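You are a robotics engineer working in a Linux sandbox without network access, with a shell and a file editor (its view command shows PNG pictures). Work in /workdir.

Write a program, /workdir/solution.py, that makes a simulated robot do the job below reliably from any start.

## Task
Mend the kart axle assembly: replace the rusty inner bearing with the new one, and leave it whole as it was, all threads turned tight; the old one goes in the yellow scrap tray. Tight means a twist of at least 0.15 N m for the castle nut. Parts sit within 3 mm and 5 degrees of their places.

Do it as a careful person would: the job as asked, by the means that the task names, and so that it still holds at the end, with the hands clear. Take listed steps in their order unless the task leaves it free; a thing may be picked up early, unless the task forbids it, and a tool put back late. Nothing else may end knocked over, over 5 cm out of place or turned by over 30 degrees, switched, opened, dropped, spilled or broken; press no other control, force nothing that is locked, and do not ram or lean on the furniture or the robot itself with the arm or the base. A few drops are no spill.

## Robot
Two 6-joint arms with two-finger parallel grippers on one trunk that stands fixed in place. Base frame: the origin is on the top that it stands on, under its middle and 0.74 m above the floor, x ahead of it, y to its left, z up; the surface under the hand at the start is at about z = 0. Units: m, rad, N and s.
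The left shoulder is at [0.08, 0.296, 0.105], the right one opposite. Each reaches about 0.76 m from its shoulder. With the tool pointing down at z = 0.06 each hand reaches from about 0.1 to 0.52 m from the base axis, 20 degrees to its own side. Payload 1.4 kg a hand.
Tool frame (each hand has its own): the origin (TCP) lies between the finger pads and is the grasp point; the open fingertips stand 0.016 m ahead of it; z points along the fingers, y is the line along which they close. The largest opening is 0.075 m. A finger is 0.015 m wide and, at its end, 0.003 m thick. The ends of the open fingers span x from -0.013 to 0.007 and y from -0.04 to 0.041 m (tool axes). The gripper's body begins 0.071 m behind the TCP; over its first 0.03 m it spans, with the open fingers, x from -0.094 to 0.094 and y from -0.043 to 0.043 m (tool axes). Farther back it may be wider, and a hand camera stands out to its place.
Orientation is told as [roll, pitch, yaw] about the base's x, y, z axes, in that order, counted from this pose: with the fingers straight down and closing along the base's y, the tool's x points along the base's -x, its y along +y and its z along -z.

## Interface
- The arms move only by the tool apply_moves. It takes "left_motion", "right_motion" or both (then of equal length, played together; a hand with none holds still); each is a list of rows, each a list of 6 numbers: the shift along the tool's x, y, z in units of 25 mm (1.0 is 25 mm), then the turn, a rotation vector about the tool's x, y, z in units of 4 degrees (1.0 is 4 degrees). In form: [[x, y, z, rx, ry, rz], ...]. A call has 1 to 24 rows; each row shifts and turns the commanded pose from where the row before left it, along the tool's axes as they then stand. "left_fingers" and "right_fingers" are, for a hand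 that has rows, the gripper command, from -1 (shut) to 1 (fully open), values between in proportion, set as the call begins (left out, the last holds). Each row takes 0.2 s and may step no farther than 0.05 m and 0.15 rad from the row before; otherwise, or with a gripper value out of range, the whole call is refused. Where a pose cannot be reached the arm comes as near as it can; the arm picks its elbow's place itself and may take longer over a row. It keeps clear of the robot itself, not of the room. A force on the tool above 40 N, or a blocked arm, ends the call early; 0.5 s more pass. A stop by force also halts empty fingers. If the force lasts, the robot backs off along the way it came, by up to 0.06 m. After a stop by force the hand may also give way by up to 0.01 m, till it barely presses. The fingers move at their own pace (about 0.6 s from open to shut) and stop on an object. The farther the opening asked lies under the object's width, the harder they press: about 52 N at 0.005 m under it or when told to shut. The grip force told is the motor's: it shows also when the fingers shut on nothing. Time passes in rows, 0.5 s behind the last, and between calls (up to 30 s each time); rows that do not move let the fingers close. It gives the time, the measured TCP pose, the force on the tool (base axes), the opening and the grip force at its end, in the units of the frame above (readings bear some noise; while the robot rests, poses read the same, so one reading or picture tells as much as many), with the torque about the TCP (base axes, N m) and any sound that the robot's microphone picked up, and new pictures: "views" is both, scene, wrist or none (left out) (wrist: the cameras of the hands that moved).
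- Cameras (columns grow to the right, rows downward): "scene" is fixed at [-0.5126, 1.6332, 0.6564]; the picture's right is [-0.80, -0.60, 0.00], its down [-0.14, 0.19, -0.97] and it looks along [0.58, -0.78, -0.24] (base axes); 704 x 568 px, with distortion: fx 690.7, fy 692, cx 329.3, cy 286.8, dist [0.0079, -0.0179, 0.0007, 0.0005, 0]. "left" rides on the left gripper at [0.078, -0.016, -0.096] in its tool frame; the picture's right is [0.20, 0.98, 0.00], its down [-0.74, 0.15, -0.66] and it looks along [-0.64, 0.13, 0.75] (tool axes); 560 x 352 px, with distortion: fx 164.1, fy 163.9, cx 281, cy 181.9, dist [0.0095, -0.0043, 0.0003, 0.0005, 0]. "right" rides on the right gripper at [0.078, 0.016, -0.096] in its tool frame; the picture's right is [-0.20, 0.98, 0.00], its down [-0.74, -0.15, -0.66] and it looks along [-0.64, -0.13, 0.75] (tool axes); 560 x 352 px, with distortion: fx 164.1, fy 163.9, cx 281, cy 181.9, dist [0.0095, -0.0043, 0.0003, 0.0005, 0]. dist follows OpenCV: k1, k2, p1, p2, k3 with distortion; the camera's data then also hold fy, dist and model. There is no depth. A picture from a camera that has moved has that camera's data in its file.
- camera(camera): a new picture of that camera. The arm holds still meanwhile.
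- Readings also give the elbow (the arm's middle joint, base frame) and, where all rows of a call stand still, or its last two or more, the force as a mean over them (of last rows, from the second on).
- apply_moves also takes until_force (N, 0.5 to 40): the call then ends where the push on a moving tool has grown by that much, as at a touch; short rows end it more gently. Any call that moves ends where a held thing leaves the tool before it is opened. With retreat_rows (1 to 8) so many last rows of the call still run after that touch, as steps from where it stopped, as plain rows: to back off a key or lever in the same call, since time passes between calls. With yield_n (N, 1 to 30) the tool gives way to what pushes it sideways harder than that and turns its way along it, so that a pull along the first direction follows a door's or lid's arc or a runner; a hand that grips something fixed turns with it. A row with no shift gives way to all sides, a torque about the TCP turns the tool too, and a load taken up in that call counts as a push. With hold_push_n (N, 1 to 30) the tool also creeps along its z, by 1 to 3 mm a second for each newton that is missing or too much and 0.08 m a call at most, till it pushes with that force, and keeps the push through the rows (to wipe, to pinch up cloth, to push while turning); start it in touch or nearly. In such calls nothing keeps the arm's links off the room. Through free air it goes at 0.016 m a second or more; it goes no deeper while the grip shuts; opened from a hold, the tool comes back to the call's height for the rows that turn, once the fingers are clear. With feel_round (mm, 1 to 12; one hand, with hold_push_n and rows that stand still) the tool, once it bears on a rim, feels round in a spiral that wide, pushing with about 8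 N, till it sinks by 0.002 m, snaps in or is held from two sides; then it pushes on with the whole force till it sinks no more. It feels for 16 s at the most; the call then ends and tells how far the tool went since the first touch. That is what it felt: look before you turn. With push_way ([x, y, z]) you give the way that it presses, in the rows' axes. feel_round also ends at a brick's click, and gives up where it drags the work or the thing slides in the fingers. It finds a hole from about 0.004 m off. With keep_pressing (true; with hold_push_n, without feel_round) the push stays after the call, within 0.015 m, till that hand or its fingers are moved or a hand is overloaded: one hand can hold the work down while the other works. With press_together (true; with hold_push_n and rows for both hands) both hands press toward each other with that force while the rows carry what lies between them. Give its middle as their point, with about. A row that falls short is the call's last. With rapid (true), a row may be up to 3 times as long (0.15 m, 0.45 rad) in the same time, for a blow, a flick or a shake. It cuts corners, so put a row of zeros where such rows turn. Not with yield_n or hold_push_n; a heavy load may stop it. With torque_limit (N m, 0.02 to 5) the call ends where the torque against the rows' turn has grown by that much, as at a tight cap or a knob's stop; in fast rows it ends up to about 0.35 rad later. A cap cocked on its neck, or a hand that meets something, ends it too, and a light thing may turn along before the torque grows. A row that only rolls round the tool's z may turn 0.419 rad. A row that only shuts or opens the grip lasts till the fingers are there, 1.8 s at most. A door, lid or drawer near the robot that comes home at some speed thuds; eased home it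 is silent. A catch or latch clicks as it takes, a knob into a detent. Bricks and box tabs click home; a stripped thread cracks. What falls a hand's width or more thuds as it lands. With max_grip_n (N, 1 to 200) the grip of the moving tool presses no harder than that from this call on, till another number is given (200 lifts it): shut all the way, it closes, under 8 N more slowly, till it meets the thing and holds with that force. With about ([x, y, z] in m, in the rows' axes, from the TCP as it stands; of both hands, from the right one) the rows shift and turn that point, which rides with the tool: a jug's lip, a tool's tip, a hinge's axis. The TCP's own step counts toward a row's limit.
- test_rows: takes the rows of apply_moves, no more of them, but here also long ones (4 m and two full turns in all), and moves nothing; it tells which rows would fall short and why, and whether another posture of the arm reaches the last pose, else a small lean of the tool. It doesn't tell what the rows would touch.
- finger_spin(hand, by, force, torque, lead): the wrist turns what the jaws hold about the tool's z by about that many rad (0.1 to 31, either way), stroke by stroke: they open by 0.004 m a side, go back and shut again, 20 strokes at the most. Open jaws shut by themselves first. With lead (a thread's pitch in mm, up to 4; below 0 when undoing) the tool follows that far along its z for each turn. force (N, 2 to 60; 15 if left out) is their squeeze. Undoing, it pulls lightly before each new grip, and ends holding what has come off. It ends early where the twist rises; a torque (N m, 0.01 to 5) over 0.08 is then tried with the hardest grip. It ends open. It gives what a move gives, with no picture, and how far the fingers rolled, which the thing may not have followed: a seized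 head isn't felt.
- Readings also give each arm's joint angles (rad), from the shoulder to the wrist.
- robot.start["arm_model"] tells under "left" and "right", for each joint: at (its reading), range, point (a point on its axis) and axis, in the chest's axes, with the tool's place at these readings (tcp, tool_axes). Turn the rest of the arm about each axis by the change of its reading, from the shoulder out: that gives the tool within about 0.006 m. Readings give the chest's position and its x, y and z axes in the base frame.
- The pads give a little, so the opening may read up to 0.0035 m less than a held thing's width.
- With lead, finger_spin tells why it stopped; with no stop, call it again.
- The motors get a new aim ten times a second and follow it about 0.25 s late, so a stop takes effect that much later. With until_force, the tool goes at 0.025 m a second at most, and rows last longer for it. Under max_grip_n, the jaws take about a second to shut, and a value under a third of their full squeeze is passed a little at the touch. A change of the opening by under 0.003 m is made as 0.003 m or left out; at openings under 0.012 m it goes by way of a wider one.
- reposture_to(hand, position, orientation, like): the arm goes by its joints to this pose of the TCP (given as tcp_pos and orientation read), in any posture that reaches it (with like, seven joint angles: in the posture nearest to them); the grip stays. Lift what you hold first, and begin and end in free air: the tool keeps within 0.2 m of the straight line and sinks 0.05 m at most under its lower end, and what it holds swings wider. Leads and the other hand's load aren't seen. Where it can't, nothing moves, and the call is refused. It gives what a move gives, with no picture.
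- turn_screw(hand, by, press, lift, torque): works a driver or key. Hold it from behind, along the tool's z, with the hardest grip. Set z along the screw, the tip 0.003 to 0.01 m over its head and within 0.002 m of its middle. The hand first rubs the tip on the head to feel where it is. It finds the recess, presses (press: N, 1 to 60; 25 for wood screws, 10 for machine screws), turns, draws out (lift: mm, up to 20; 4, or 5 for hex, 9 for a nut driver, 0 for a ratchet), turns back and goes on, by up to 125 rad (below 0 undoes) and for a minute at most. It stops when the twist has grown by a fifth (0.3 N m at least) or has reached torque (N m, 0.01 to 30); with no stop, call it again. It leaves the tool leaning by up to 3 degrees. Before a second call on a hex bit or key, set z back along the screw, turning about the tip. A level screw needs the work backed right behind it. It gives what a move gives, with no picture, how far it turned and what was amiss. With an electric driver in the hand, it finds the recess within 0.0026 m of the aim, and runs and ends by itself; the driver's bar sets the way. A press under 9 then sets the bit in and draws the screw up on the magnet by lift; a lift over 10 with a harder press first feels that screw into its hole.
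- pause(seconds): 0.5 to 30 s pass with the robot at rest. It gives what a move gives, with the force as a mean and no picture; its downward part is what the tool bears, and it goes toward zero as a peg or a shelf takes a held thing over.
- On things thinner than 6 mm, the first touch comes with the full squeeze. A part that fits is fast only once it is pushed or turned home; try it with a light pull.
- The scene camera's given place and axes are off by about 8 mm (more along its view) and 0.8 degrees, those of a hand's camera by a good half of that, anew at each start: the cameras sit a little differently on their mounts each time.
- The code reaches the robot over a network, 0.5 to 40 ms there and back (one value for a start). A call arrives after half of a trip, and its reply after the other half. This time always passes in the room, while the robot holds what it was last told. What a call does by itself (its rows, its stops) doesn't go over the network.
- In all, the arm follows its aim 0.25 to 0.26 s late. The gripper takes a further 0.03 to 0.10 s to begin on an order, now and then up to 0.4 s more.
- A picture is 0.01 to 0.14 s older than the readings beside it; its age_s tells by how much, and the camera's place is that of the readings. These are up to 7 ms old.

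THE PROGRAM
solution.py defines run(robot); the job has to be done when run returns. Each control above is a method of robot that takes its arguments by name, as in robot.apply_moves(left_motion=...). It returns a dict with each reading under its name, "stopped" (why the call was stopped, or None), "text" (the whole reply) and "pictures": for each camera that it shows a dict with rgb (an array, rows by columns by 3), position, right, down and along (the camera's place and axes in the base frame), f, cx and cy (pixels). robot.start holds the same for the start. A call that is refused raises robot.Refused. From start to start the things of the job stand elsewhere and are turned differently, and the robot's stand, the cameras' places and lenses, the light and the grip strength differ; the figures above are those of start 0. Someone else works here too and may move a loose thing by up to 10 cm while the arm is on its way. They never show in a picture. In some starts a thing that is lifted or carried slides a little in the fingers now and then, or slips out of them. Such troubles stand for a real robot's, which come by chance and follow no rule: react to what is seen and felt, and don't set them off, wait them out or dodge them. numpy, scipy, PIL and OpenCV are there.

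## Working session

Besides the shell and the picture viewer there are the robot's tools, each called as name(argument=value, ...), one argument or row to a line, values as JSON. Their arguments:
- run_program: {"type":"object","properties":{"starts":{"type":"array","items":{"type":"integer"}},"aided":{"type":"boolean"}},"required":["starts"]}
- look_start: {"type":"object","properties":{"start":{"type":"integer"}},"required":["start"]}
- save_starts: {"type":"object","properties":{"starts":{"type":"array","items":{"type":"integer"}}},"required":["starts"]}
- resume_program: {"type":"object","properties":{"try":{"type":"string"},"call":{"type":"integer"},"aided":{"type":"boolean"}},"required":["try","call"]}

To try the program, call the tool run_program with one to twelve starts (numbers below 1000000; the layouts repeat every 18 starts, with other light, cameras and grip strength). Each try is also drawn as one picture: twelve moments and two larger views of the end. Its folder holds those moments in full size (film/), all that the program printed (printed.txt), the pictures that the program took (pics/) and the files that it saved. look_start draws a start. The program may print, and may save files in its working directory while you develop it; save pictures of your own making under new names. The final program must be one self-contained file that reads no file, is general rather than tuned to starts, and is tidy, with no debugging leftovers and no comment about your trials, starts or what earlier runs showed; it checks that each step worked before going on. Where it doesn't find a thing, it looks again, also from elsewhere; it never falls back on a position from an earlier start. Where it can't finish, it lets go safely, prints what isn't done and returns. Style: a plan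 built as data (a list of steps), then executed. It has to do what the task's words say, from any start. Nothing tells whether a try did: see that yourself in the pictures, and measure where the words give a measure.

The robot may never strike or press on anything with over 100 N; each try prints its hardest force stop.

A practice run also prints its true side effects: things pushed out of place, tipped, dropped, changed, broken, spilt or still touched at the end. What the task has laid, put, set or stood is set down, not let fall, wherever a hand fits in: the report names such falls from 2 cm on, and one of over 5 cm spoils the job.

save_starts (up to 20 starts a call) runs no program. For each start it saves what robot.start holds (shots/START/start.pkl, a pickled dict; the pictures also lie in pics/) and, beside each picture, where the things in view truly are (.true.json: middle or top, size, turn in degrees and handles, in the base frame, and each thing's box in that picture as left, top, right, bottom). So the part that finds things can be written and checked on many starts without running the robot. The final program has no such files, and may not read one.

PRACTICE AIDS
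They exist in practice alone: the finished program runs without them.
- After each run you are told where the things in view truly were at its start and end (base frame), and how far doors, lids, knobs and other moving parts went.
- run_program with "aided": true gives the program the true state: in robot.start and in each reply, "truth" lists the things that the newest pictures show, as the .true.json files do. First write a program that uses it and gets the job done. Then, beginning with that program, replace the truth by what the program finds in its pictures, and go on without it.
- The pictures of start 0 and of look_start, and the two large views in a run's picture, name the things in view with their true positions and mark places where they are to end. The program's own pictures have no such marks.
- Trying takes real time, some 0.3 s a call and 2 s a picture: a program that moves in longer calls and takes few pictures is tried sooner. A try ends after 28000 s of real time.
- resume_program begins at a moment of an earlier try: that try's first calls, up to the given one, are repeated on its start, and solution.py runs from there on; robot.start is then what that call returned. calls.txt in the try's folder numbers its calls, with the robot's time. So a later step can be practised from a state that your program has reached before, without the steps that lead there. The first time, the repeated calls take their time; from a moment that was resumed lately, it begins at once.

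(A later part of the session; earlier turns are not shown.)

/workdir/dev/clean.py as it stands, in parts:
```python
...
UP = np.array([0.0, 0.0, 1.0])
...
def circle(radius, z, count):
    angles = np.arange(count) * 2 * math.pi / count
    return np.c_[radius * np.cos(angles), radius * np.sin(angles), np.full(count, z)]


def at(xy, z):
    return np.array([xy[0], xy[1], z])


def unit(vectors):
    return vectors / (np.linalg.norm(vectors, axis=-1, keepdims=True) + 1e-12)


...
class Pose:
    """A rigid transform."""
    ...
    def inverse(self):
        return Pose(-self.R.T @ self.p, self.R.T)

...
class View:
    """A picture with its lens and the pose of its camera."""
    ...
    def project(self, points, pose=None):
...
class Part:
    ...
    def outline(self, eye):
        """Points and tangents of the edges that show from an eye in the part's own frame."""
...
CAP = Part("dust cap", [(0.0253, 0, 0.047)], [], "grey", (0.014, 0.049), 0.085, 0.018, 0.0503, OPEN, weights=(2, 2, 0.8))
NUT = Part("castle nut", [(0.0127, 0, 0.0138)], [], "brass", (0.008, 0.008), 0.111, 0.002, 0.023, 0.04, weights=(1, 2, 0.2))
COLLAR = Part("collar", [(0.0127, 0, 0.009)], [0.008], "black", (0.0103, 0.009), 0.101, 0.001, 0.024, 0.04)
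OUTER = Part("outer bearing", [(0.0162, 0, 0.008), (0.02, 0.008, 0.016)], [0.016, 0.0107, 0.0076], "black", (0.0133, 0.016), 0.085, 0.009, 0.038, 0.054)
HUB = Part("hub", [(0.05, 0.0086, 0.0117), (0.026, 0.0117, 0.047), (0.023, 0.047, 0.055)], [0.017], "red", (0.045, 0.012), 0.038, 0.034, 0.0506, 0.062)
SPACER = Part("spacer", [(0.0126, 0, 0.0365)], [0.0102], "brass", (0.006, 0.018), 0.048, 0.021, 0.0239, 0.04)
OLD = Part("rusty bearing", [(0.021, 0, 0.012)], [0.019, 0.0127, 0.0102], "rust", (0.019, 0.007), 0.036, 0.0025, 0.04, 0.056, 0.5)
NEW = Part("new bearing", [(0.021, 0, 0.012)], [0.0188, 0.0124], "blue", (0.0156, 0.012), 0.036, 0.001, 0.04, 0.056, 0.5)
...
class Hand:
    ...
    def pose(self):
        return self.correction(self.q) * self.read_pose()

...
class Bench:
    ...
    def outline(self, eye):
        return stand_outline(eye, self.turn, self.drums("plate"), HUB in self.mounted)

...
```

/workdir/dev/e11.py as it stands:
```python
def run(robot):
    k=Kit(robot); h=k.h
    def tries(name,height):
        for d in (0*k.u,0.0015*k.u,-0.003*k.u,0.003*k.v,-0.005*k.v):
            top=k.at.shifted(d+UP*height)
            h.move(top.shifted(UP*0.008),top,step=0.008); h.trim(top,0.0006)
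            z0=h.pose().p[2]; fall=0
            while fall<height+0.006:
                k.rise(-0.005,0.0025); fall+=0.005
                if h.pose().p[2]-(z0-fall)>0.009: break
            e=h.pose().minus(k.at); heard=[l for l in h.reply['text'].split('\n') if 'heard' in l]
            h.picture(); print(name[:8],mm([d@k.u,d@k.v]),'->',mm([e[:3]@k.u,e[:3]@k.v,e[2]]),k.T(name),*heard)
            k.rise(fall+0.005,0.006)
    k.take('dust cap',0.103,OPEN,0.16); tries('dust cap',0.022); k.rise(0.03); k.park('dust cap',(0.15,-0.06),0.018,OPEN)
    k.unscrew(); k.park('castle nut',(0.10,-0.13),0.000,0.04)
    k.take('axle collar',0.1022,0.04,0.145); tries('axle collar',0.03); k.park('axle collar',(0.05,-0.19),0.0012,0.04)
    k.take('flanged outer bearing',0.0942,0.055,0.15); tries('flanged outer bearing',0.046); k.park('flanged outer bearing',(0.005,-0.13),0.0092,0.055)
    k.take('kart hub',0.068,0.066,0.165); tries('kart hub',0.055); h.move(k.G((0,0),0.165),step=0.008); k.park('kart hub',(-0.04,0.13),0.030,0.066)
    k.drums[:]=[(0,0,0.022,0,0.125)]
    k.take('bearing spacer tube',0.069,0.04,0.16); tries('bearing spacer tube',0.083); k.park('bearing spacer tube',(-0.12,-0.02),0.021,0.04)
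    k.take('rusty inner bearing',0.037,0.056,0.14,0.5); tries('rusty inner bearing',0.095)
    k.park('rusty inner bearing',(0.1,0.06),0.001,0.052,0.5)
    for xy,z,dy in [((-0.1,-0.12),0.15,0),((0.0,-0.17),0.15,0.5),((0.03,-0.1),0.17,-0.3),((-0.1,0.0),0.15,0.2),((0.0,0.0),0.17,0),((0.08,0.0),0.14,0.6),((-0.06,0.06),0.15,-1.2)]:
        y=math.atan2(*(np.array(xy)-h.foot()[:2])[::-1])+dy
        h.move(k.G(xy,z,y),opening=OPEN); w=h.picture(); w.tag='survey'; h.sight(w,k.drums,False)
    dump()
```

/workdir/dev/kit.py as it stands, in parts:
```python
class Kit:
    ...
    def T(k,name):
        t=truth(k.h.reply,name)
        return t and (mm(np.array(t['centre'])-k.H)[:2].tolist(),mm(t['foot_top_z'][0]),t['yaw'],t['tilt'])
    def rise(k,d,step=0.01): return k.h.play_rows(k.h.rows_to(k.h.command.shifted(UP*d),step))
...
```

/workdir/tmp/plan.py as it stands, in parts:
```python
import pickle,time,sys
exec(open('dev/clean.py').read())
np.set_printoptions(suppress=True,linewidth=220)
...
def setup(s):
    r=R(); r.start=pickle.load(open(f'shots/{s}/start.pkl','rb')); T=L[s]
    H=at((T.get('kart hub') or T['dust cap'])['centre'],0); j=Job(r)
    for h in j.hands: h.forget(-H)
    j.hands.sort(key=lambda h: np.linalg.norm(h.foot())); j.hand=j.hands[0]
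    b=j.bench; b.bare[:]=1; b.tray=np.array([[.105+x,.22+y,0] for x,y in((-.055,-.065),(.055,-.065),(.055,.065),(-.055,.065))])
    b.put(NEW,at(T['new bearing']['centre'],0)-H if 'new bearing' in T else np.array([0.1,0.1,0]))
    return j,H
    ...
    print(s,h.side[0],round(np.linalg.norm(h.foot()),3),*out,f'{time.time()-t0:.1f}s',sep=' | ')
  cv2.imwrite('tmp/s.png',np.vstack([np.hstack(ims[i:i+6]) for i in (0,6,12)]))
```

View /workdir/runs/018_start2/film.png

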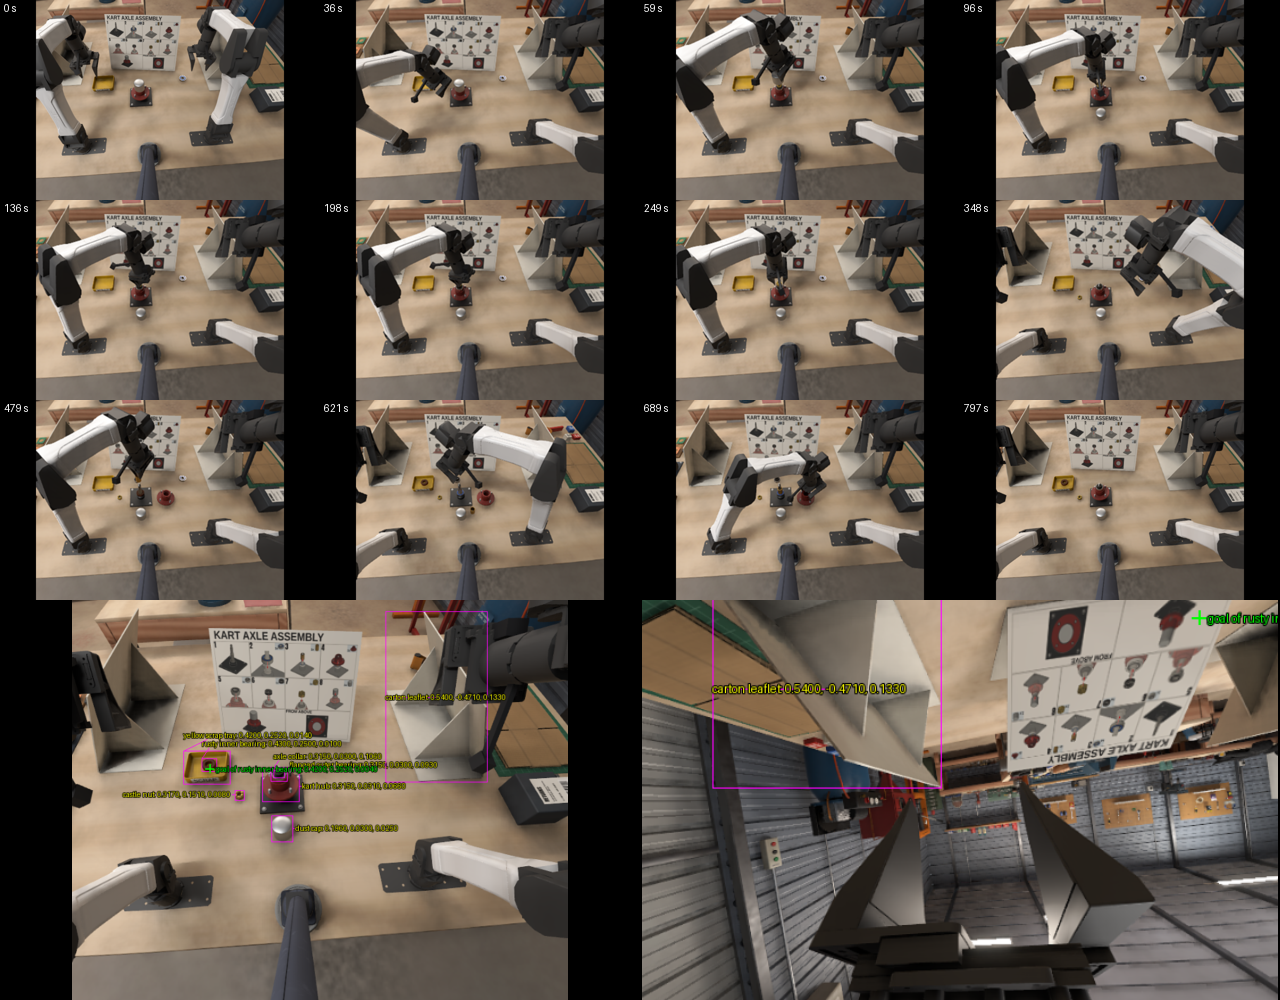

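```bash
cd /workdir && awk '/===== scrap/,/===== mount spacer/' runs/018_start2/trace.txt | cut -c1-190 | sed 's/  */ /g'
```

```text
# ===== scrap rusty bearing
# = is_allowed P[106.8 226.7 83.7][-6.6 28.6] P[106.8 226.7 23.7][-6.6 28.6] -> True
# = choose_grip rusty bearing [111. 226.2 4. ] tray -> (left,-0.1147,0.5)
# > take_off rusty bearing left 0.5
335 l 493.1 at [ -2.1 4.2 166.7] [-46.5 28. ] lag [ 0.8 1.2 -0.8] [ 0.5 0.4 -0.1] F [3.9, -5.1, 3.8] Tz 0.03 w 56.3 rows 10 
336 l picture
# stand share 1.0
337 l 495.6 at [-0.7 3.8 81.9] [-46.3 29.1] lag [ 0.9 -0.3 5.4] [-0.2 -0.4 -0.2] F [0.4, -0.6, 2.8] Tz 0.06 w 56.3 rows 10 
338 l 496.6 at [-4.2 2.5 71.6] [-46.4 28.7] lag [ 0.5 -0. 3.8] [-0.3 -0.3 0.1] F [-3.5, 3.1, 0.2] Tz 0.05 w 56.3 rows 1 
339 l 497.3 at [-3.9 2.8 71.3] [-46.4 28.7] lag [-0.3 -0.2 3.8] [-0.4 -0.3 0.1] F [-0.3, 0.9, 1.6] Tz -0.03 w 56.3 rows 1 
340 l 498.2 at [-3.7 2.8 66.1] [-46.3 28.6] lag [-0.1 -0.1 4.4] [-0.2 -0.3 0.2] F [-0.1, 0.1, 0.8] Tz 0.02 w 56.3 rows 2 
341 l 499.1 at [-3.5 1.7 59.3] [-46.5 28.6] lag [ 0.4 -0.8 3.6] [-0.3 -0.3 0.2] F [0.5, -0.1, 1.2] Tz 0.0 w 56.3 rows 2 
342 l 500.1 at [-3.9 2. 55.2] [-46.6 28.6] lag [-0.3 -1.2 4.3] [-0.2 -0.3 0. ] F [-0.2, 0.0, 1.6] Tz 0.0 w 56.3 rows 2 
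# = lower P[-2.9 3.1 55.7][-46.4 28.6] -> -0.0004
343 l 500.8 at [-2.6 4.1 54.3] [-46.5 28.6] lag [-0.8 -1.1 2.9] [-0.1 -0.3 -0.1] F [0.8, -0.3, 0.6] Tz 0.0 w 56.3 rows 1 
344 l 501.5 at [-2.7 3.9 54.3] [-46.5 28.6] lag [-0.7 -0.5 1.8] [ 0. -0.3 -0.2] F [-1.4, 1.2, 0.0] Tz 0.03 w 56.3 rows 1 
345 l 502.2 at [-2.9 4.6 54.6] [-46.4 28.4] lag [-1.3 0.3 1. ] [ 0.2 -0.2 -0.4] F [-2.9, 3.1, -2.1] Tz 0.0 w 56.3 rows 1 
346 l 502.9 at [-2.3 3.1 54.9] [-46. 28.7] lag [-0.1 0.6 0.4] [ 0.1 -0.2 0.2] F [-0.6, -0.1, 0.2] Tz -0.02 w 56.3 rows 1 
347 l 504.4 at [-3.1 2.7 54.8] [-46.2 28.6] lag [-1.2 -0.1 0.4] [-0.1 0.1 -0.1] F [-1.9, 0.3, 0.1] Tz -0.01 w 39.7 rows 1 
348 l 508.1 at [ -3.1 3.4 159.1] [-46.2 27.8] lag [-0.3 1.8 -6.9] [0.5 0.7 0.1] F [-2.3, 2.5, -3.6] Tz 0.06 w 39.7 rows 16 
349 l 511.8 at [ 55.3 232.2 108. ] [-6.8 27.3] lag [-2.1 -0.2 -1.8] [ 0.4 1.3 -0.2] F [1.2, -0.5, 1.3] Tz 0.05 w 39.7 rows 15 
350 l picture
# tray view 350 0.88 arr[109.6 219.4 0. ]
351 l 513.3 at [ 15. 237.9 101.2] [-6.6 27.4] lag [-2.6 0.8 -3.6] [ 0.2 1.2 -0. ] F [2.8, -1.2, 0.7] Tz 0.03 w 39.7 rows 4 
352 l picture
# tray view 352 0.51 arr[110.1 219. 0. ]
353 l 515.2 at [ 83.8 230. 102.4] [-6.8 27.8] lag [-3.3 1. -4. ] [ 0.1 0.9 -0.2] F [2.2, 0.0, 0.5] Tz -0.01 w 39.7 rows 6 
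354 l picture
# tray view 354 1.12 arr[110. 218.4 0. ]
355 l 516.8 at [105.8 223. 73.3] [-7.4 28.4] lag [-0.4 2.4 1.3] [0. 0.2 0.1] F [-0.5, 0.1, 1.5] Tz -0.04 w 39.7 rows 5 
# > set_down [110. 218.4 4. ] -0.1364
356 l 518.0 at [105.8 220. 47.4] [-7.7 28.4] lag [-0.2 1. 2.6] [-0.1 0.2 0.1] F [-0.3, 0.5, 1.7] Tz -0.02 w 39.7 rows 3 
357 l 518.7 at [105.2 218.9 41.4] [-7.8 28.6] lag [-0.9 0.8 1.8] [-0.2 0.2 0.1] F [1.0, 0.8, 0.1] Tz -0.04 w 39.7 rows 1 
358 l 519.6 at [104.6 219. 35.9] [-7.8 28.8] lag [-1.6 0.9 1.7] [-0.2 0.1 0.1] F [0.3, 0.8, 1.1] Tz -0.03 w 39.7 rows 2 
359 l 520.5 at [106. 218.7 31.1] [-7.8 28.8] lag [-0.9 0.6 3. ] [-0.2 0.1 0.1] F [-1.2, 0.0, 1.4] Tz -0.01 w 39.7 rows 2 
360 l 521.5 at [105.7 218.8 24.3] [-7.8 28.8] lag [-1.2 0.5 2.1] [-0.2 0.1 0.1] F [-0.5, 0.8, 2.2] Tz -0.03 w 39.7 rows 2 
361 l 522.4 at [108.3 218.7 23.3] [-7.8 29.4] lag [1.4 0.4 7.2] [-0.3 -0.6 0.1] F [0.8, -0.4, 3.8] Tz -0.02 w 39.7 rows 2 
362 l 523.3 at [112.5 218.3 22.9] [-7.7 30.6] lag [ 6.7 -0.1 12.9] [-0.3 -1.8 0.2] F [1.0, 0.3, 7.9] Tz -0.04 w 39.7 rows 2 
363 l 524.0 at [109.6 218.8 23.8] [-7.7 30.1] lag [ 7. -0. 0.9] [-0.2 -1.3 0.2] F [3.3, -0.4, -0.8] Tz -0.05 w 39.7 rows 1 
# = lower P[106. 219. 12.8][-7.8 28.6] -> 0.0101
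364 l 524.9 at [109. 217.4 23.9] [-8. 29.9] lag [ 6.4 -1.4 1. ] [-0.4 -1. -0. ] F [2.2, -0.1, -0.1] Tz -0.04 w 55.7 rows 1 
365 l 526.2 at [103.8 218.2 66.7] [-7.9 29.3] lag [-1.9 0.8 -6.8] [0. 0.8 0.2] F [-1.0, 0.0, -2.4] Tz -0.02 w 55.7 rows 4 
# = set_down [110. 218.4 4. ] -0.1364 -> [114.1 218.2 5. ]
366 l picture
# ===== mount new bearing
# > pick_up new bearing
# = choose_grip new bearing [ 113.1 -260.1 0. ] -> (right,0.1832,0.5)
# >> rest 
367 l 531.0 at [-107.4 114.4 227.6] [-45.7 14.5] lag [ 1.6 -3.4 1. ] [-0.2 -0.1 0.1] F [2.2, 0.4, -0.5] Tz -0.04 w 74.9 rows 18 
368 l 535.5 at [-57.4 268.2 331.8] [-0.1 51.2] lag [-2.2 0.6 1.7] [-0. 0.3 0.1] F [0.3, -1.5, 0.7] Tz 0.06 w 74.9 rows 18 
369 r 540.0 at [ -99.2 -178.6 222.4] [45.4 15.1] lag [ 0.8 -1.8 2.1] [ 0.5 -0.5 -0.2] F [0.4, -0.1, 2.4] Tz 0.0 w 74.9 rows 18 
# = is_allowed P[ 108.9 -260.8 78.2][10.5 28.6] P[ 108.9 -260.8 18.2][10.5 28.6] -> True
# = choose_grip new bearing [ 113.1 -260.1 0. ] -> (right,0.1832,0.5)
370 r 544.7 at [ 108.2 -258.8 73. ] [10.8 29.2] lag [-0.4 0.6 4. ] [ 0.1 -0.6 0. ] F [0.5, 0.6, 3.5] Tz -0.01 w 56.0 rows 17 
371 r picture
# find new bearing view 371 hint [ 113.1 -260.1 0. ] -> [ 126.9 -286.7 0. ] 0.8
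# = is_allowed P[ 122.7 -287.2 78.2][ 6.1 28.6] P[ 122.7 -287.2 18.2][ 6.1 28.6] -> True
# = choose_grip new bearing [ 126.9 -286.7 0. ] -> (right,0.1068,0.5)
372 r 546.7 at [ 120.8 -287.2 71.4] [ 6.2 28.8] lag [-1.9 -0. 2.2] [-0.2 -0.1 0.1] F [-2.5, 0.0, -0.4] Tz 0.0 w 56.0 rows 4 
373 r picture
# find new bearing view 373 hint [ 126.9 -286.7 0. ] -> [ 155.2 -325.1 0. ] 0.76
# = is_allowed P[ 151. -325.2 78.2][ 0.2 28.6] P[ 151. -325.2 18.2][ 0.2 28.6] -> True
# = choose_grip new bearing [ 155.2 -325.1 0. ] -> (right,0.004,0.5)
374 r 548.9 at [ 148.9 -324.7 70.5] [ 0.4 28.9] lag [-2. 0.5 1.4] [-0.2 -0.2 0.2] F [-4.5, 1.0, -1.2] Tz 0.01 w 56.0 rows 5 
375 r picture
# find new bearing view 375 hint [ 155.2 -325.1 0. ] -> [ 156. -327.1 0. ] 0.84
# >> close_on new bearing [ 156. -327.1 0. ] 0.004 0.5
376 r 550.4 at [ 153.1 -326.2 39.2] [ 0.2 29.1] lag [1.5 1. 5.2] [-0.1 -0.5 -0. ] F [-0.4, 0.4, 3.1] Tz -0.01 w 56.0 rows 4 
377 r 551.1 at [ 152.4 -327.3 35. ] [ 0.1 29. ] lag [1.8 0.6 5. ] [-0.3 -0.7 -0.1] F [0.9, 0.8, 1.5] Tz -0.02 w 56.0 rows 1 
378 r 551.8 at [ 151.6 -327.8 32. ] [ 0.1 28.5] lag [ 1.4 -0. 2.5] [ 0. -0.5 -0.2] F [-1.4, 0.2, 0.4] Tz -0.05 w 56.0 rows 1 
379 r 552.5 at [ 150.7 -327.9 31.8] [ 0.3 28.3] lag [ 0.5 -0.7 0.6] [ 0. -0.2 -0.1] F [-0.2, 0.4, 0.1] Tz -0.04 w 56.0 rows 1 
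380 r 553.2 at [ 150.8 -328.4 31.9] [ 0.3 28.3] lag [-0.2 -1. -1.2] [0.1 0. 0.1] F [-1.3, 0.1, -1.0] Tz 0.02 w 56.0 rows 1 
381 r 554.0 at [ 150.6 -327.9 33. ] [ 0.3 28.2] lag [-1.1 -1.4 -2. ] [0.1 0.4 0.1] F [3.4, -0.9, -0.3] Tz 0.01 w 56.0 rows 1 
382 r 554.7 at [ 150.4 -325.7 32.7] [ 0.4 28.2] lag [-2.2 -0.6 -3.3] [0.2 0.8 0.2] F [-1.0, -0.3, -1.8] Tz 0.04 w 56.0 rows 1 
383 r 555.4 at [ 151.8 -325.6 33.3] [ 0.5 28.5] lag [-1.9 -0.1 -3.7] [0.3 0.8 0.3] F [1.5, -0.8, -0.4] Tz 0.05 w 56.0 rows 1 
384 r 556.1 at [ 152.5 -326.2 33.7] [ 0.2 28.8] lag [-1.1 0.4 -4. ] [0. 0.7 0.2] F [3.2, -1.2, 0.5] Tz 0.03 w 56.0 rows 1 
385 r 557.1 at [ 154. -327.5 31.9] [ 0.2 29.3] lag [0.5 0. 0.9] [0.1 0.1 0.3] F [1.9, 1.1, 0.7] Tz -0.03 w 56.0 rows 2 
386 r 558.0 at [ 152.7 -327.4 26.6] [ 0.1 29.4] lag [0.3 0.5 1.6] [0.1 0. 0.3] F [1.1, -1.0, 0.4] Tz -0.01 w 56.0 rows 2 
387 r 558.9 at [ 152.2 -326.9 22.9] [ 0.2 29.8] lag [0.3 0.4 3.9] [ 0.1 -0.4 0.3] F [0.5, 0.1, 1.0] Tz 0.0 w 56.0 rows 2 
388 r 559.8 at [ 153.6 -326.7 18.3] [ 0.2 30. ] lag [2. 0.8 5.4] [ 0.1 -0.6 0.3] F [0.0, 0.0, 2.5] Tz 0.02 w 56.0 rows 2 
389 r 560.7 at [ 152.6 -326.9 14.3] [ 0.2 30. ] lag [1.9 0.8 7.3] [ 0.1 -0.6 0.3] F [0.6, -0.2, 3.5] Tz 0.04 w 56.0 rows 2 
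390 r 561.7 at [ 152.2 -326.9 13.6] [ 0.2 30.2] lag [ 2.1 1.8 11.9] [ 0.1 -0.8 0.4] F [0.2, 0.0, 7.9] Tz 0.09 w 56.0 rows 2 
391 r 562.4 at [ 152.2 -327.2 14.6] [ 0.1 30.2] lag [2. 1.2 1.3] [ 0.1 -0.8 0.3] F [-0.1, 0.3, -0.8] Tz 0.02 w 56.0 rows 1 
# = lower P[ 151.7 -327.2 10.2][ 0.2 28.6] -> 0.0035
392 r 563.1 at [ 148.5 -326.4 14.6] [ 0.2 28.8] lag [-1.3 0.6 1.7] [-0. -0.6 0. ] F [-3.9, -0.9, 0.9] Tz 0.01 w 56.0 rows 1 
393 r 563.8 at [ 148.9 -327.2 14.5] [ 0.2 28. ] lag [-3.4 0.5 2.2] [-0.1 0.1 0. ] F [-5.2, -0.4, -1.0] Tz -0.01 w 56.0 rows 1 
394 r 564.6 at [ 149.2 -327.2 14.5] [ 0.2 28. ] lag [-5.5 1.2 3. ] [-0.2 0.6 0.1] F [-2.8, 0.2, 2.7] Tz 0.03 w 56.0 rows 1 
395 r 565.3 at [ 154.4 -328.3 15.8] [ 0.1 29.3] lag [-2.2 0.2 5.2] [ 0.1 -0.2 0.1] F [-2.6, 0.9, 1.7] Tz -0.06 w 56.0 rows 1 
396 r 566.7 at [ 156.5 -328.3 15.7] [ 0. 29.7] lag [-0.1 0.2 5.2] [ 0.1 -0.6 -0.1] F [-3.2, 0.5, 1.8] Tz -0.02 w 40.3 rows 1 
397 r 567.8 at [ 156.7 -328.4 27.5] [ 0. 28.6] lag [ -5.1 1.1 -10.7] [-0.1 1.6 0.1] F [-2.7, 0.9, -3.2] Tz -0.03 w 40.3 rows 3 
398 r 569.8 at [ 151.2 -265.9 63. ] [ 8.6 28. ] lag [ 155.8 -272.3 -109.1] [ -0.6 1.5 -44.1] F [0.7, 0.3, 0.3] Tz 0.0 w 0.0 rows 20 stopped in row 4 (right hand): the held thing left the
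# !!!! mount new bearing Mishap('the new bearing slipped out of the fingers')
# > recover 
399 r 570.9 at [ 151.1 -265.3 63.1] [ 8.7 28. ] lag [ 0. -0.3 0.1] [0. 0. 0.] F [-0.3, -0.3, 0.1] Tz 0.03 w 56.3 rows 1 
400 r 572.3 at [ 148.7 -265.7 107.5] [ 8.6 27.2] lag [-2.3 -0.4 -6.5] [-0.2 0.8 -0. ] F [-3.5, -1.2, -3.5] Tz 0.03 w 56.3 rows 4 
# > pick_up new bearing
# = is_allowed P[ 145.9 -266.6 78.2][ 8.7 28.6] P[ 145.9 -266.6 18.2][ 8.7 28.6] -> True
# = choose_grip new bearing [ 150.1 -265.9 0. ] -> (right,0.152,0.5)
401 r 574.0 at [ 145.7 -267.6 75.7] [ 8.4 28.4] lag [-0.2 -0.2 0. ] [-0.1 0.3 -0.1] F [3.1, 0.6, 1.5] Tz 0.05 w 56.3 rows 4 
402 r picture
# find new bearing view 402 hint [ 150.1 -265.9 0. ] -> [ 153.6 -315.7 0. ] 0.81
# = is_allowed P[ 149.3 -315.8 78.2][ 1.6 28.6] P[ 149.3 -315.8 18.2][ 1.6 28.6] -> True
# = choose_grip new bearing [ 153.6 -315.7 0. ] -> (right,0.0277,0.5)
403 r 576.2 at [ 149.6 -313.8 71.7] [ 2. 28.3] lag [0.3 0.4 2.5] [-0.2 0.3 0.2] F [1.6, 0.1, 0.7] Tz -0.02 w 56.3 rows 5 
404 r picture
# find new bearing view 404 hint [ 153.6 -315.7 0. ] -> [ 152.4 -318.3 0. ] 0.85
# >> close_on new bearing [ 152.4 -318.3 0. ] 0.0277 0.5
405 r 577.7 at [ 148.7 -317.2 39.7] [ 1.4 29.2] lag [0.6 1.3 5.7] [-0.2 -0.6 -0.2] F [2.5, 0.5, 1.9] Tz 0.01 w 56.3 rows 4 
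406 r 578.4 at [ 148.4 -319. 34.8] [ 1.7 28.8] lag [0.6 0.4 5.1] [-0.3 -0.6 -0. ] F [-1.8, 0.2, 1.3] Tz -0.07 w 56.3 rows 1 
407 r 579.4 at [ 148. -319.3 29.1] [ 1.7 28.6] lag [0.3 0.1 4.8] [-0.3 -0.4 -0.1] F [1.3, -0.1, 1.8] Tz -0.04 w 56.3 rows 2 
408 r 580.3 at [ 149.5 -319.9 24.2] [ 1.6 28.7] lag [ 1.7 -0.1 5.9] [-0.3 -0.5 -0.1] F [1.8, -0.9, 3.0] Tz 0.01 w 56.3 rows 2 
409 r 581.2 at [ 149.4 -319.2 17.2] [ 1.7 28.7] lag [ 2.3 -1. 4.9] [-0.3 -0.4 -0.1] F [0.0, 0.0, 1.9] Tz -0.03 w 56.3 rows 2 
410 r 582.1 at [ 149. -319.1 14.2] [ 1.6 28.8] lag [ 2.6 -0.8 7.9] [-0.3 -0.6 -0.1] F [-0.2, 0.1, 4.8] Tz 0.02 w 56.0 rows 2 
411 r 583.0 at [ 148.8 -318.6 13.9] [ 1.6 28.9] lag [ 2.9 -0.7 12.7] [-0.4 -0.7 -0.1] F [1.3, -1.0, 9.6] Tz 0.14 w 56.0 rows 2 
412 r 583.8 at [ 148.7 -319. 14.8] [ 1.6 28.9] lag [ 3. -1.7 0.9] [-0.4 -0.7 -0.1] F [-0.4, -0.2, -0.7] Tz 0.01 w 56.0 rows 1 
# = lower P[ 148.2 -318.4 10.2][ 1.6 28.6] -> 0.0038
413 r 584.5 at [ 148.7 -319. 14.7] [ 1.6 28.9] lag [ 3.4 -2.1 1.5] [-0.5 -0.9 -0.1] F [-0.5, -0.3, -0.1] Tz 0.01 w 56.0 rows 1 
414 r 585.2 at [ 148.5 -318.8 14.6] [ 1.5 28.8] lag [ 3.7 -2.4 2. ] [-0.5 -0.9 -0.2] F [0.1, -0.1, 1.6] Tz 0.02 w 56.0 rows 1 
415 r 585.9 at [ 148.5 -318.7 14.5] [ 1.6 28.8] lag [ 3.9 -2.7 2.5] [-0.6 -1. -0.2] F [1.1, -0.7, 0.4] Tz -0.01 w 56.0 rows 1 
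416 r 586.7 at [ 148.5 -318.7 14.5] [ 1.6 28.8] lag [ 4.1 -2.8 3. ] [-0.7 -1.1 -0.2] F [0.5, -0.6, -0.3] Tz 0.03 w 56.0 rows 1 
417 r 588.2 at [ 148.2 -317.8 14.4] [ 1.6 28.8] lag [ 3.8 -2.8 2.9] [-0.4 -1.1 -0.3] F [-0.1, 0.8, -0.4] Tz 0.02 w 40.0 rows 1 
418 r 589.3 at [ 139.9 -317.8 27.9] [ 1.5 26.2] lag [-4.7 -2.7 -9.8] [-0.7 1.6 -0.2] F [3.3, 0.4, -3.4] Tz 0.0 w 40.0 rows 3 
419 r 594.1 at [ -7.2 -5.6 166.6] [52.8 28.2] lag [-5.4 -1.6 -4.1] [-0.5 0.3 -0. ] F [-0.7, -1.1, -2.9] Tz 0.04 w 40.0 rows 20 
420 r 595.0 at [ -6.1 -4. 157.3] [52.7 28.3] lag [-2.8 -1. -1.2] [-0.3 0.3 -0.3] F [0.4, 0.9, 2.0] Tz 0.0 w 40.0 rows 2 
421 r 595.7 at [ -2.8 -2.8 151.6] [53.2 28.7] lag [-2.4 -0.5 0. ] [-0.4 0.1 0. ] F [-0.2, 1.0, 1.6] Tz -0.06 w 40.0 rows 1 
422 r 596.4 at [ -1.7 -3.7 149.1] [52.9 28.7] lag [-2.3 -0.5 -0.1] [-0.4 0.1 0. ] F [0.3, 1.0, 0.4] Tz -0.01 w 40.0 rows 1 
423 r 597.1 at [ -1.7 -3.7 149.1] [52.9 28.6] lag [-1.6 -0.7 0.3] [-0.5 0.1 -0. ] F [-0.1, 0.5, 0.1] Tz -0.04 w 40.0 rows 1 
424 r 597.9 at [ -1.8 -3.6 149.1] [52.9 28.6] lag [-1. -0.8 0.7] [-0.7 0.1 -0.1] F [-0.4, -0.8, -0.1] Tz -0.04 w 40.0 rows 1 
425 r 598.6 at [ -1.8 -3.4 148.9] [52.9 28.7] lag [-0.5 -0.9 0.9] [-0.7 0.1 -0.1] F [0.2, 0.6, 0.7] Tz -0.04 w 40.0 rows 1 
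426 r 599.3 at [ -2.2 -3.9 147.1] [52.9 28.6] lag [-0.3 -1.4 -0.8] [-0.9 0.1 -0.2] F [-0.3, 2.5, 1.5] Tz -0.01 w 40.0 rows 1 
427 r 600.0 at [ -2.4 -3.2 147.4] [53. 28.7] lag [-0.2 -1.1 -1.7] [-0.8 0.3 -0.1] F [1.9, 1.5, 2.0] Tz 0.0 w 40.0 rows 1 
428 r 600.8 at [ -2.3 -3.2 147.3] [53. 28.7] lag [-0. -1. -2.8] [-0.8 0.4 0. ] F [-0.9, -0.6, -2.1] Tz -0.02 w 40.0 rows 1 
429 r 601.9 at [ -2.1 -4.4 137.8] [52.7 28.3] lag [-0.6 -1.8 -5.1] [-1.2 0.4 -0.2] F [0.7, 3.4, 2.1] Tz -0.04 w 40.0 rows 3 
430 r 602.8 at [ -2.4 -4.3 131.8] [52.7 28.3] lag [-0.7 -2.1 -5.1] [-1.2 0.4 -0.2] F [3.1, 3.2, 1.3] Tz 0.01 w 40.0 rows 2 
431 r 603.7 at [ -2.6 -4.3 128.3] [52.7 28.3] lag [-0.1 -3.1 -2.7] [-1.2 0.4 -0.3] F [4.2, 4.1, 4.4] Tz 0.06 w 40.0 rows 2 
432 r 604.6 at [ -2.6 -5.2 121.4] [52.7 28.2] lag [-0.1 -4.5 -3.5] [-1.4 0.3 -0.4] F [0.6, 0.4, 1.2] Tz 0.01 w 40.0 rows 2 
433 r 605.6 at [ -3.2 -5. 117.3] [52.7 28.2] lag [-0.7 -5.1 -1.6] [-1.4 0.4 -0.4] F [2.0, 0.0, 2.2] Tz 0.03 w 40.0 rows 2 
434 r 606.5 at [ -3. -5. 111.8] [52.7 28.2] lag [-0.9 -6. -1. ] [-1.4 0.3 -0.4] F [1.5, 0.6, 1.7] Tz 0.01 w 40.0 rows 2 
435 r 607.4 at [ -2.9 -4.7 107.2] [52.7 28.3] lag [-0.9 -6.5 0.3] [-1.3 0.3 -0.4] F [0.3, -0.8, 1.8] Tz 0.01 w 40.0 rows 2 
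436 r 608.4 at [ -3. -4.5 102.3] [52.7 28.2] lag [-1.2 -7. 1.4] [-1.4 0.3 -0.4] F [1.1, -2.4, 1.3] Tz 0.05 w 40.0 rows 2 
437 r 609.3 at [-2.9 -4.5 97.3] [52.6 28.3] lag [-1.4 -7.6 2.3] [-1.4 0.2 -0.4] F [0.8, -1.6, 2.6] Tz 0.02 w 40.0 rows 2 
438 r 610.2 at [-3.5 -6. 90.1] [52.6 27.9] lag [-2.1 -9.6 1.1] [-1.8 0.4 -0.5] F [0.4, -1.0, 1.8] Tz 0.05 w 40.0 rows 2 
439 r 611.1 at [-4. -5.4 82.9] [52.8 27.8] lag [-2.4 -9.6 -0.1] [-1.9 0.4 -0.4] F [-1.0, -1.9, 1.7] Tz -0.01 w 40.0 rows 2 
440 r 612.0 at [-4.2 -5.3 77.1] [52.9 27.9] lag [-3.4 -9.4 0.1] [-1.8 0.4 -0.3] F [-1.2, -3.0, 0.8] Tz -0.04 w 40.0 rows 2 
441 r 613.0 at [-3.4 -5.7 70. ] [52.8 27.6] lag [-4.1 -9.3 -1.1] [-2. 0.6 -0.2] F [-1.5, -1.4, 2.0] Tz -0.06 w 40.0 rows 2 
442 r 613.9 at [-3. -5.9 64.4] [52.8 27.7] lag [-4. -9.5 -0.7] [-1.9 0.6 -0.2] F [-0.6, -0.1, 2.4] Tz -0.09 w 40.0 rows 2 
443 r 614.8 at [-3.2 -5.4 58.2] [52.9 27.6] lag [-4.5 -9. -0.8] [-2. 0.6 -0.2] F [0.6, 1.3, 1.2] Tz -0.06 w 40.0 rows 2 
444 r 615.7 at [-2.9 -5.6 55. ] [53. 27.7] lag [-4.5 -9.2 2. ] [-1.8 0.7 -0.1] F [-1.3, -2.1, 3.9] Tz -0.09 w 40.0 rows 2 
445 r 616.6 at [-2.9 -5.4 54.7] [53. 27.7] lag [-4.7 -8.9 7.8] [-1.8 0.7 -0.1] F [0.1, -0.1, 8.2] Tz -0.05 w 40.0 rows 2 
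446 r 617.5 at [-3.4 -5.2 54.4] [52.8 27.9] lag [-5.3 -8.5 13.5] [-1.6 0.6 -0.2] F [-1.9, -1.6, 9.9] Tz 0.0 w 40.0 rows 2 
447 r 618.3 at [-3. -5.6 55.1] [52.8 27.8] lag [-5.6 -9.2 0.5] [-1.7 0.7 -0.2] F [-5.5, -7.3, 0.4] Tz -0.02 w 40.0 rows 1 
# = lower P[-2.5 -3.4 47.7][52.9 28.8] -> 0.0068
448 r 619.2 at [-0.1 -1.9 54.9] [52.8 28.7] lag [-2.7 -5.5 0.5] [-1. 0.2 -0.2] F [-3.7, -4.3, -0.7] Tz -0.02 w 56.0 rows 1 
449 r 621.3 at [ 5.5 4.7 165.7] [53.1 29.7] lag [ 0.4 -0.4 0.9] [ 0.1 -0.4 0.1] F [-2.4, -2.7, -1.8] Tz -0.01 w 56.0 rows 8 
# ===== mount spacer
```

```bash
cd /workdir && cat > tmp/summ.py <<'EOF'
import sys,re
for run in sys.argv[1:]:
    print('---',run); cur=None; t=0; n=0; items=[]; t0=0; n0=0
    def flush():
        if cur: print(f'{cur[:22]:22s} #{n0:<4d}{t-t0:4.0f}s',' '.join(items)[:330])
    for l in open(f'runs/{run}/trace.txt'):
        if l.startswith('# ====='): flush(); cur=l[8:].strip(); items=[]; t0=t; n0=n
        elif l[0]!='#':
            w=l.split(); n=int(w[0])
            if w[2]!='picture': t=float(w[2])
            if 'snap' in l: items.append('SNAP')
            if 'thud' in l: items.append('THUD')
            if 'reach' in l: items.append(f'REACH#{n}')
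            if 'stopped' in l: items.append(f'STOP#{n}')
        elif '= lower' in l: items.append('L%.1f'%(float(l.split('->')[1])*1000))
        elif '!!!!' in l: items.append(f'!!#{n}'+l.split('(',1)[1].strip()[:45])
        elif 'stand share' in l: items.append('s'+l.split()[-1])
        elif l.startswith('#   find'):
            m=re.search(r'hint (None|\[.*?\]) -> (None|\[.*?\]) *(\S*)',l); 
            if m[2]=='None': items.append('f-')
            else:
                p=[float(x) for x in m[2][1:-1].split()]
                if m[1]=='None': items.append(f'f({p[0]:.0f},{p[1]:.0f}){m[3]}')
                else: h=[float(x) for x in m[1][1:-1].split()]; items.append(f'f({p[0]-h[0]:+.1f},{p[1]-h[1]:+.1f}){m[3]}')
        elif '= free_spot' in l: items.append('spot'+re.sub(r' +',' ',l.split('->')[1].strip()))
        elif '= tighten' in l: items.append('T'+l.split()[-1][0])
        elif '= nut_is_loose' in l: items.append('N'+l.split()[-1][0])
        elif 'tray view' in l and 'find_ass' not in cur: items.append('tray'+' '.join(l.split()[4:7]))
        elif l.startswith('# *'): items.append(l[3:].strip())
    flush()
EOF
python3 tmp/summ.py 018_start1 018_start6 018_start4 018_start2
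```

```text
--- 018_start1
draw_back              #0      5s 
find_assembly          #4     36s s0.98 s0.95 s0.95 s0.94 s0.77 s0.89 s0.91 f(-141,45)0.88
find_supplies          #32     0s 
set_aside dust cap     #32    29s s0.89 L-0.7 spot([ 0. -120. 0.],0.5493) L7.9 f(-1.7,-1.0)0.73
set_aside castle nut   #58   209s s0.71 NF NF NT spot([-60. 100. 0.],1.215) L12.4 f(-0.3,+2.1)0.73
set_aside collar       #173   25s s0.88 L0.5 spot([-120. -20. 0.],1.278) L8.6 f(+0.5,-1.0)0.84
set_aside outer bearin #195   25s s0.94 L-0.2 spot([120. -20. 0.],0.6122) L9.1 f(+0.2,-0.3)0.81
set_aside hub          #216   35s s0.69 L-0.9 spot([ 120. -120. 0.],0.3583) L8.9 f(-0.2,-1.2)0.8
set_aside spacer       #247   30s s0.98 L-0.9 spot([ 0. 100. 0.],0.7651) L10.2 f(+0.6,+0.3)0.93
scrap rusty bearing    #273   34s s1.0 L-0.6 tray1.08 arr[111.4 227.9 L11.7
mount new bearing      #303   49s f(+0.7,+1.3)0.83 L7.3 L5.9
mount spacer           #351   35s f(-0.2,-0.6)0.93 L-1.4 L4.8
mount hub              #385   53s f(-1.6,-2.0)0.82 L-2.8 L5.0
mount outer bearing    #439   32s f(-1.7,-1.0)0.82 L-0.2 L7.8
mount collar           #471   31s f(+0.3,-0.5)0.86 L7.5 L6.1
screw castle nut       #502  312s f(+0.7,+1.0)0.69 L8.5 L11.1 L10.8 L11.2 L10.8 L11.0 L10.5 L10.9 L5.7 STOP#722 TT
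press dust cap         #727   47s f(-1.0,-0.7)0.72 L-1.8 L6.2 SNAP L5.1
stand_down             #775    7s 
--- 018_start6
draw_back              #0      5s 
find_assembly          #4     36s s0.98 s1.0 s1.0 s0.96 s0.84 s0.95 s0.97 f(-12,-152)0.95
find_supplies          #32     0s 
set_aside dust cap     #32    30s s0.97 L0.1 spot([120. 0. 0.],0.787) L10.0 f(-1.1,-0.3)0.81
set_aside castle nut   #59   203s s0.76 NF NF NT spot([ -60. -100. 0.],1.0772) L9.3 f(-2.0,-2.0)0.71
set_aside collar       #166   26s s0.93 L-0.5 spot([-120. -20. 0.],1.4332) L8.5 f(-0.8,-0.9)0.82
set_aside outer bearin #191   25s s0.91 L-0.3 spot([ 40. -120. 0.],0.678) L8.2 f(-1.0,-0.2)0.86
set_aside hub          #212   37s s0.92 L-0.4 spot([-60. 140. 0.],1.3453) L10.1 f(-1.3,+0.0)0.8
set_aside spacer       #244   32s s1.0 L-1.7 spot([-100. -60. 0.],1.32) L8.6 f(-0.8,+0.0)0.91
scrap rusty bearing    #272   32s s1.0 L-0.6 tray1.27 arr[111.6 226.6 L11.3
mount new bearing      #300   50s f(-1.0,+0.5)0.89 L5.4 L4.8
mount spacer           #347   37s f(-0.7,-0.2)0.92 L-1.3 L6.8
mount hub              #384   47s f(-0.7,-1.3)0.8 L-1.6 L7.6
mount outer bearing    #431   31s f(-0.7,-0.6)0.85 L0.4 L6.7
mount collar           #460   28s f(-1.0,-0.8)0.85 L6.4 L7.5
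screw castle nut       #486  255s f(-1.7,-2.0)0.71 L6.0 L10.5 L5.1 STOP#636 TT
press dust cap         #641   36s f(-0.9,-0.2)0.81 L-0.1 L6.1 SNAP L4.9
stand_down             #674    7s 
--- 018_start4
draw_back              #0      5s 
find_assembly          #4     36s s0.97 s0.98 s0.89 s0.97 s0.74 s0.94 s0.91 f(36,-208)0.88
find_supplies          #32     0s 
set_aside dust cap     #32    28s s0.94 L0.2 spot([-120. 0. 0.],1.0292) L8.9 f(-0.7,-1.0)0.67
set_aside castle nut   #57   308s s0.73 NF NF NF NF NF NT spot([ 0. -120. 0.],0.3901) L10.4 f(-3.1,-0.9)0.71
set_aside collar       #292   28s s0.93 L-1.6 spot([100. -60. 0.],0.4344) L8.6 f(-1.0,+0.6)0.84
set_aside outer bearin #318   27s s0.91 L-1.3 spot([-40. 120. 0.],1.0134) L10.8 f(+0.9,+0.7)0.77
set_aside hub          #342   33s s0.93 L-1.3 spot([-140. 100. 0.],1.2313) L11.1 f(+0.2,+0.9)0.78
set_aside spacer       #370   32s s0.97 L-0.7 spot([ -60. -100. 0.],0.5678) L7.9 f(-2.0,+1.0)0.92
scrap rusty bearing    #398   31s s1.0 L-0.9 tray1.28 arr[112.6 227.7 L10.2
mount new bearing      #424   51s f(+0.3,-0.3)0.88 L6.0 L5.9
mount spacer           #471   46s f(-1.7,-0.2)0.89 L-1.5 L6.7
mount hub              #519   49s f(-0.2,+0.1)0.81 L-0.6 L3.7
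mount outer bearing    #568   28s f(+0.0,+0.2)0.78 L-2.2 L8.6
mount collar           #594   34s f(-1.6,-0.6)0.82 L7.1 L6.2
screw castle nut       #628  419s f(-60.9,+2.3)0.76 f(-33.7,+1.7)0.75 f(-1.0,-1.2)0.7 L5.6 L11.1 L11.1 L11.4 L11.3 L11.3 L6.2 STOP#971 TT
press dust cap         #977   46s f(-0.5,-1.3)0.67 L-1.2 L6.8 SNAP L5.9
stand_down             #1024   7s 
--- 018_start2
draw_back              #0      5s 
find_assembly          #4     36s s0.96 s0.96 s0.99 s0.99 s0.77 s0.91 s0.95 f- f- f(113,-260)0.65
find_supplies          #32     0s 
set_aside dust cap     #32    32s s0.98 L-2.1 spot([-120. 0. 0.],-1.1024) L10.5 f(+1.4,+0.0)0.74
set_aside castle nut   #61   226s s0.96 NF NF NF NT spot([ 0. 120. 0.],-0.5266) L13.6 f(+0.9,-0.5)0.75
set_aside collar       #183   86s s0.88 L-1.0 !!#196'the fingers missed the collar') f- f- f- f- f- f- f- f- s0.92 s0.98 s0.94 s0.92 s0.69 s0.87 s0.94 f- f- f- f- f(-13.5,-13.5)0.45
set_aside outer bearin #247   40s s0.87 L0.3 spot([120. 20. 0.],-0.5844) L7.8 f(+2.0,-1.0)0.59
set_aside hub          #276   36s s0.92 L-0.4 spot([ -20. -140. 0.],-1.0479) L8.2 f(+0.0,+2.0)0.77
set_aside spacer       #308   29s s1.0 L0.2 spot([-100. -60. 0.],-1.129) L10.1 f(+2.0,-0.8)0.9
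scrap rusty bearing    #334   36s s1.0 L-0.4 tray0.88 arr[109.6 219.4 tray0.51 arr[110.1 219. tray1.12 arr[110. 218.4 L10.1
mount new bearing      #366   95s f(+13.8,-26.6)0.8 f(+28.3,-38.4)0.76 f(+0.8,-2.0)0.84 L3.5 STOP#398 !!#398'the new bearing slipped out of the fingers') f(+3.5,-49.8)0.81 f(-1.2,-2.6)0.85 L3.8 L6.8
mount spacer           #449   56s f(+1.5,-0.3)0.9 L0.3 L5.3
mount hub              #496   64s f(-0.5,+2.7)0.79 L-2.1 L42.7 L42.7 L6.4
mount outer bearing    #565   44s f(+4.6,-0.5)0.58 L-1.0 L47.1 L46.9 L7.9
mount collar           #611    4s !!#611'no hand has room for the collar') !!#612'no hand has room for the collar') !!#613'no hand has room for the collar') !!#614'no hand has room for the collar') !!#615'no hand has room for the collar')
<lambda>               #615    8s 
```

```bash
cd /workdir && cat > tmp/lib.py <<'EOF'
import pickle
exec(open('dev/clean.py').read())
np.set_printoptions(suppress=True,linewidth=200)
HUBS={0:(.265,-.12),1:(.265,-.07),2:(.315,.03),5:(.315,.03),11:(.315,.03),3:(.165,-.07),4:(.315,-.07),10:(.315,-.07),6:(.215,-.02),7:(.315,-.12),14:(.315,-.12),8:(.315,-.02),9:(.215,.03),12:(.215,.03),13:(.265,-.02),15:(.265,.03),16:(.215,-.12),17:(.315,.08)}
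def hub_of(run): return at(HUBS[int(run.split('start')[1])%18],0)
CACHE={}
def load(run):
    if run in CACHE: return CACHE[run]
    out=[]; d=pickle.load(open(f'runs/{run}/shots.pkl','rb'))
    for s in d['shots']:
        v=View.__new__(View); v.image=s['rgb'].astype(np.float32); v.K=s['K']; v.dist=s['dist']; v.pose=v.given=Pose(s['p'],s['R'])
        v.blocked=np.unpackbits(s['blocked']).reshape(v.image.shape[:2]); v.known_slopes={}; v.rec=s
        for k in ('truth','width','tag','n','drums','lying','side'): setattr(v,k,s[k])
        v.H=hub_of(run); v.run=run; out.append(v)
    CACHE[run]=out; return out
def shot(run,n): return next(v for v in load(run) if v.n==n)
def bgr(v): return np.ascontiguousarray((255*(v.image[:,:,::-1]/255)**0.7).astype(np.uint8))
def rect(v,xy,z0,z1,w=0.03,S=6,grid=True):
    d=unit(at(xy,0)-at(v.pose.p,0)); s=np.cross(d,UP)
    U,Z=np.meshgrid(np.arange(-w*1000*S,w*1000*S)/S/1000,np.arange(z1*1000*S,z0*1000*S,-1)/S/1000)
    P=at(xy,0)+U[...,None]*s+Z[...,None]*UP
    g=v.project(P).astype(np.float32)
    im=cv2.remap(bgr(v),g[...,0],g[...,1],cv2.INTER_CUBIC)
    if grid:
        for z in np.arange(np.ceil(z0*100),z1*100):
            y=int((z1-z/100)*1000*S); cv2.putText(im,str(int(z*10)),(2,y),0,0.4,(0,255,255),1)
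            for u in np.arange(-w*1000,w*1000,5): cv2.circle(im,(int((u+w*1000)*S),y),1,(0,255,0),-1)
    return im
def plan(v,xy,z,w=0.07,S=3):
    U,V=np.meshgrid(np.arange(-w*1000*S,w*1000*S)/S/1000,np.arange(-w*1000*S,w*1000*S)/S/1000)
    g=v.project(at(xy,z)+np.dstack([-V,-U,0*U])).astype(np.float32)
    return cv2.remap(bgr(v),g[...,0],g[...,1],cv2.INTER_CUBIC)
NAMES={'dust cap':CAP,'castle nut':NUT,'axle collar':COLLAR,'flanged outer bearing':OUTER,'kart hub':HUB,'bearing spacer tube':SPACER,'rusty inner bearing':OLD,'new bearing':NEW}
PARTS={p.name:p for p in NAMES.values()}
def truths(v):
    return {NAMES[t['name']]:(at(np.array(t['centre'])-v.H,t['foot_top_z'][0]),t) for t in v.truth or [] if t['name'] in NAMES and 'centre' in t}
def overlay(v,part,pose,w=45,S=3,label=''):
    P,_=part.outline(pose.inverse()(v.pose.p)); px=v.project(pose(P)); c=np.clip(px.mean(0),0,[559,351]).astype(int)
    im=cv2.copyMakeBorder(bgr(v),w,w,w,w,0)[c[1]:c[1]+2*w,c[0]:c[0]+2*w]
    im=cv2.resize(im,None,fx=S,fy=S,interpolation=cv2.INTER_CUBIC)
    for p in px: cv2.circle(im,tuple(((p-c+w+.5)*S).astype(int)),1,(0,255,0),-1)
    cv2.putText(im,label,(3,12),0,0.42,(0,255,255),1); return im
def tile(ims,cols,out='tmp/s.png'):
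    while len(ims)%cols: ims.append(np.zeros_like(ims[0]))
    cv2.imwrite(out,np.vstack([np.hstack(ims[i:i+cols]) for i in range(0,len(ims),cols)]))
EOF
cat > tmp/bare.py <<'EOF'
import sys; exec(open('tmp/lib.py').read())
ims=[]
for run in sys.argv[1:]:
    b=pickle.load(open(f'runs/{run}/shots.pkl','rb'))['bare'].reshape(71,71).T[::-1,::-1]
    im=np.dstack([np.zeros_like(b),np.clip(b,0,5)*50,np.clip(-b,0,5)*50]).astype(np.uint8); im[35,35]=255
    ims.append(cv2.resize(im,None,fx=4,fy=4,interpolation=0))
tile(ims,4)
EOF
python3 tmp/bare.py 017_start0 017_start1 017_start2 017_start3 018_start4 018_start6
```

```text
(no output)
```

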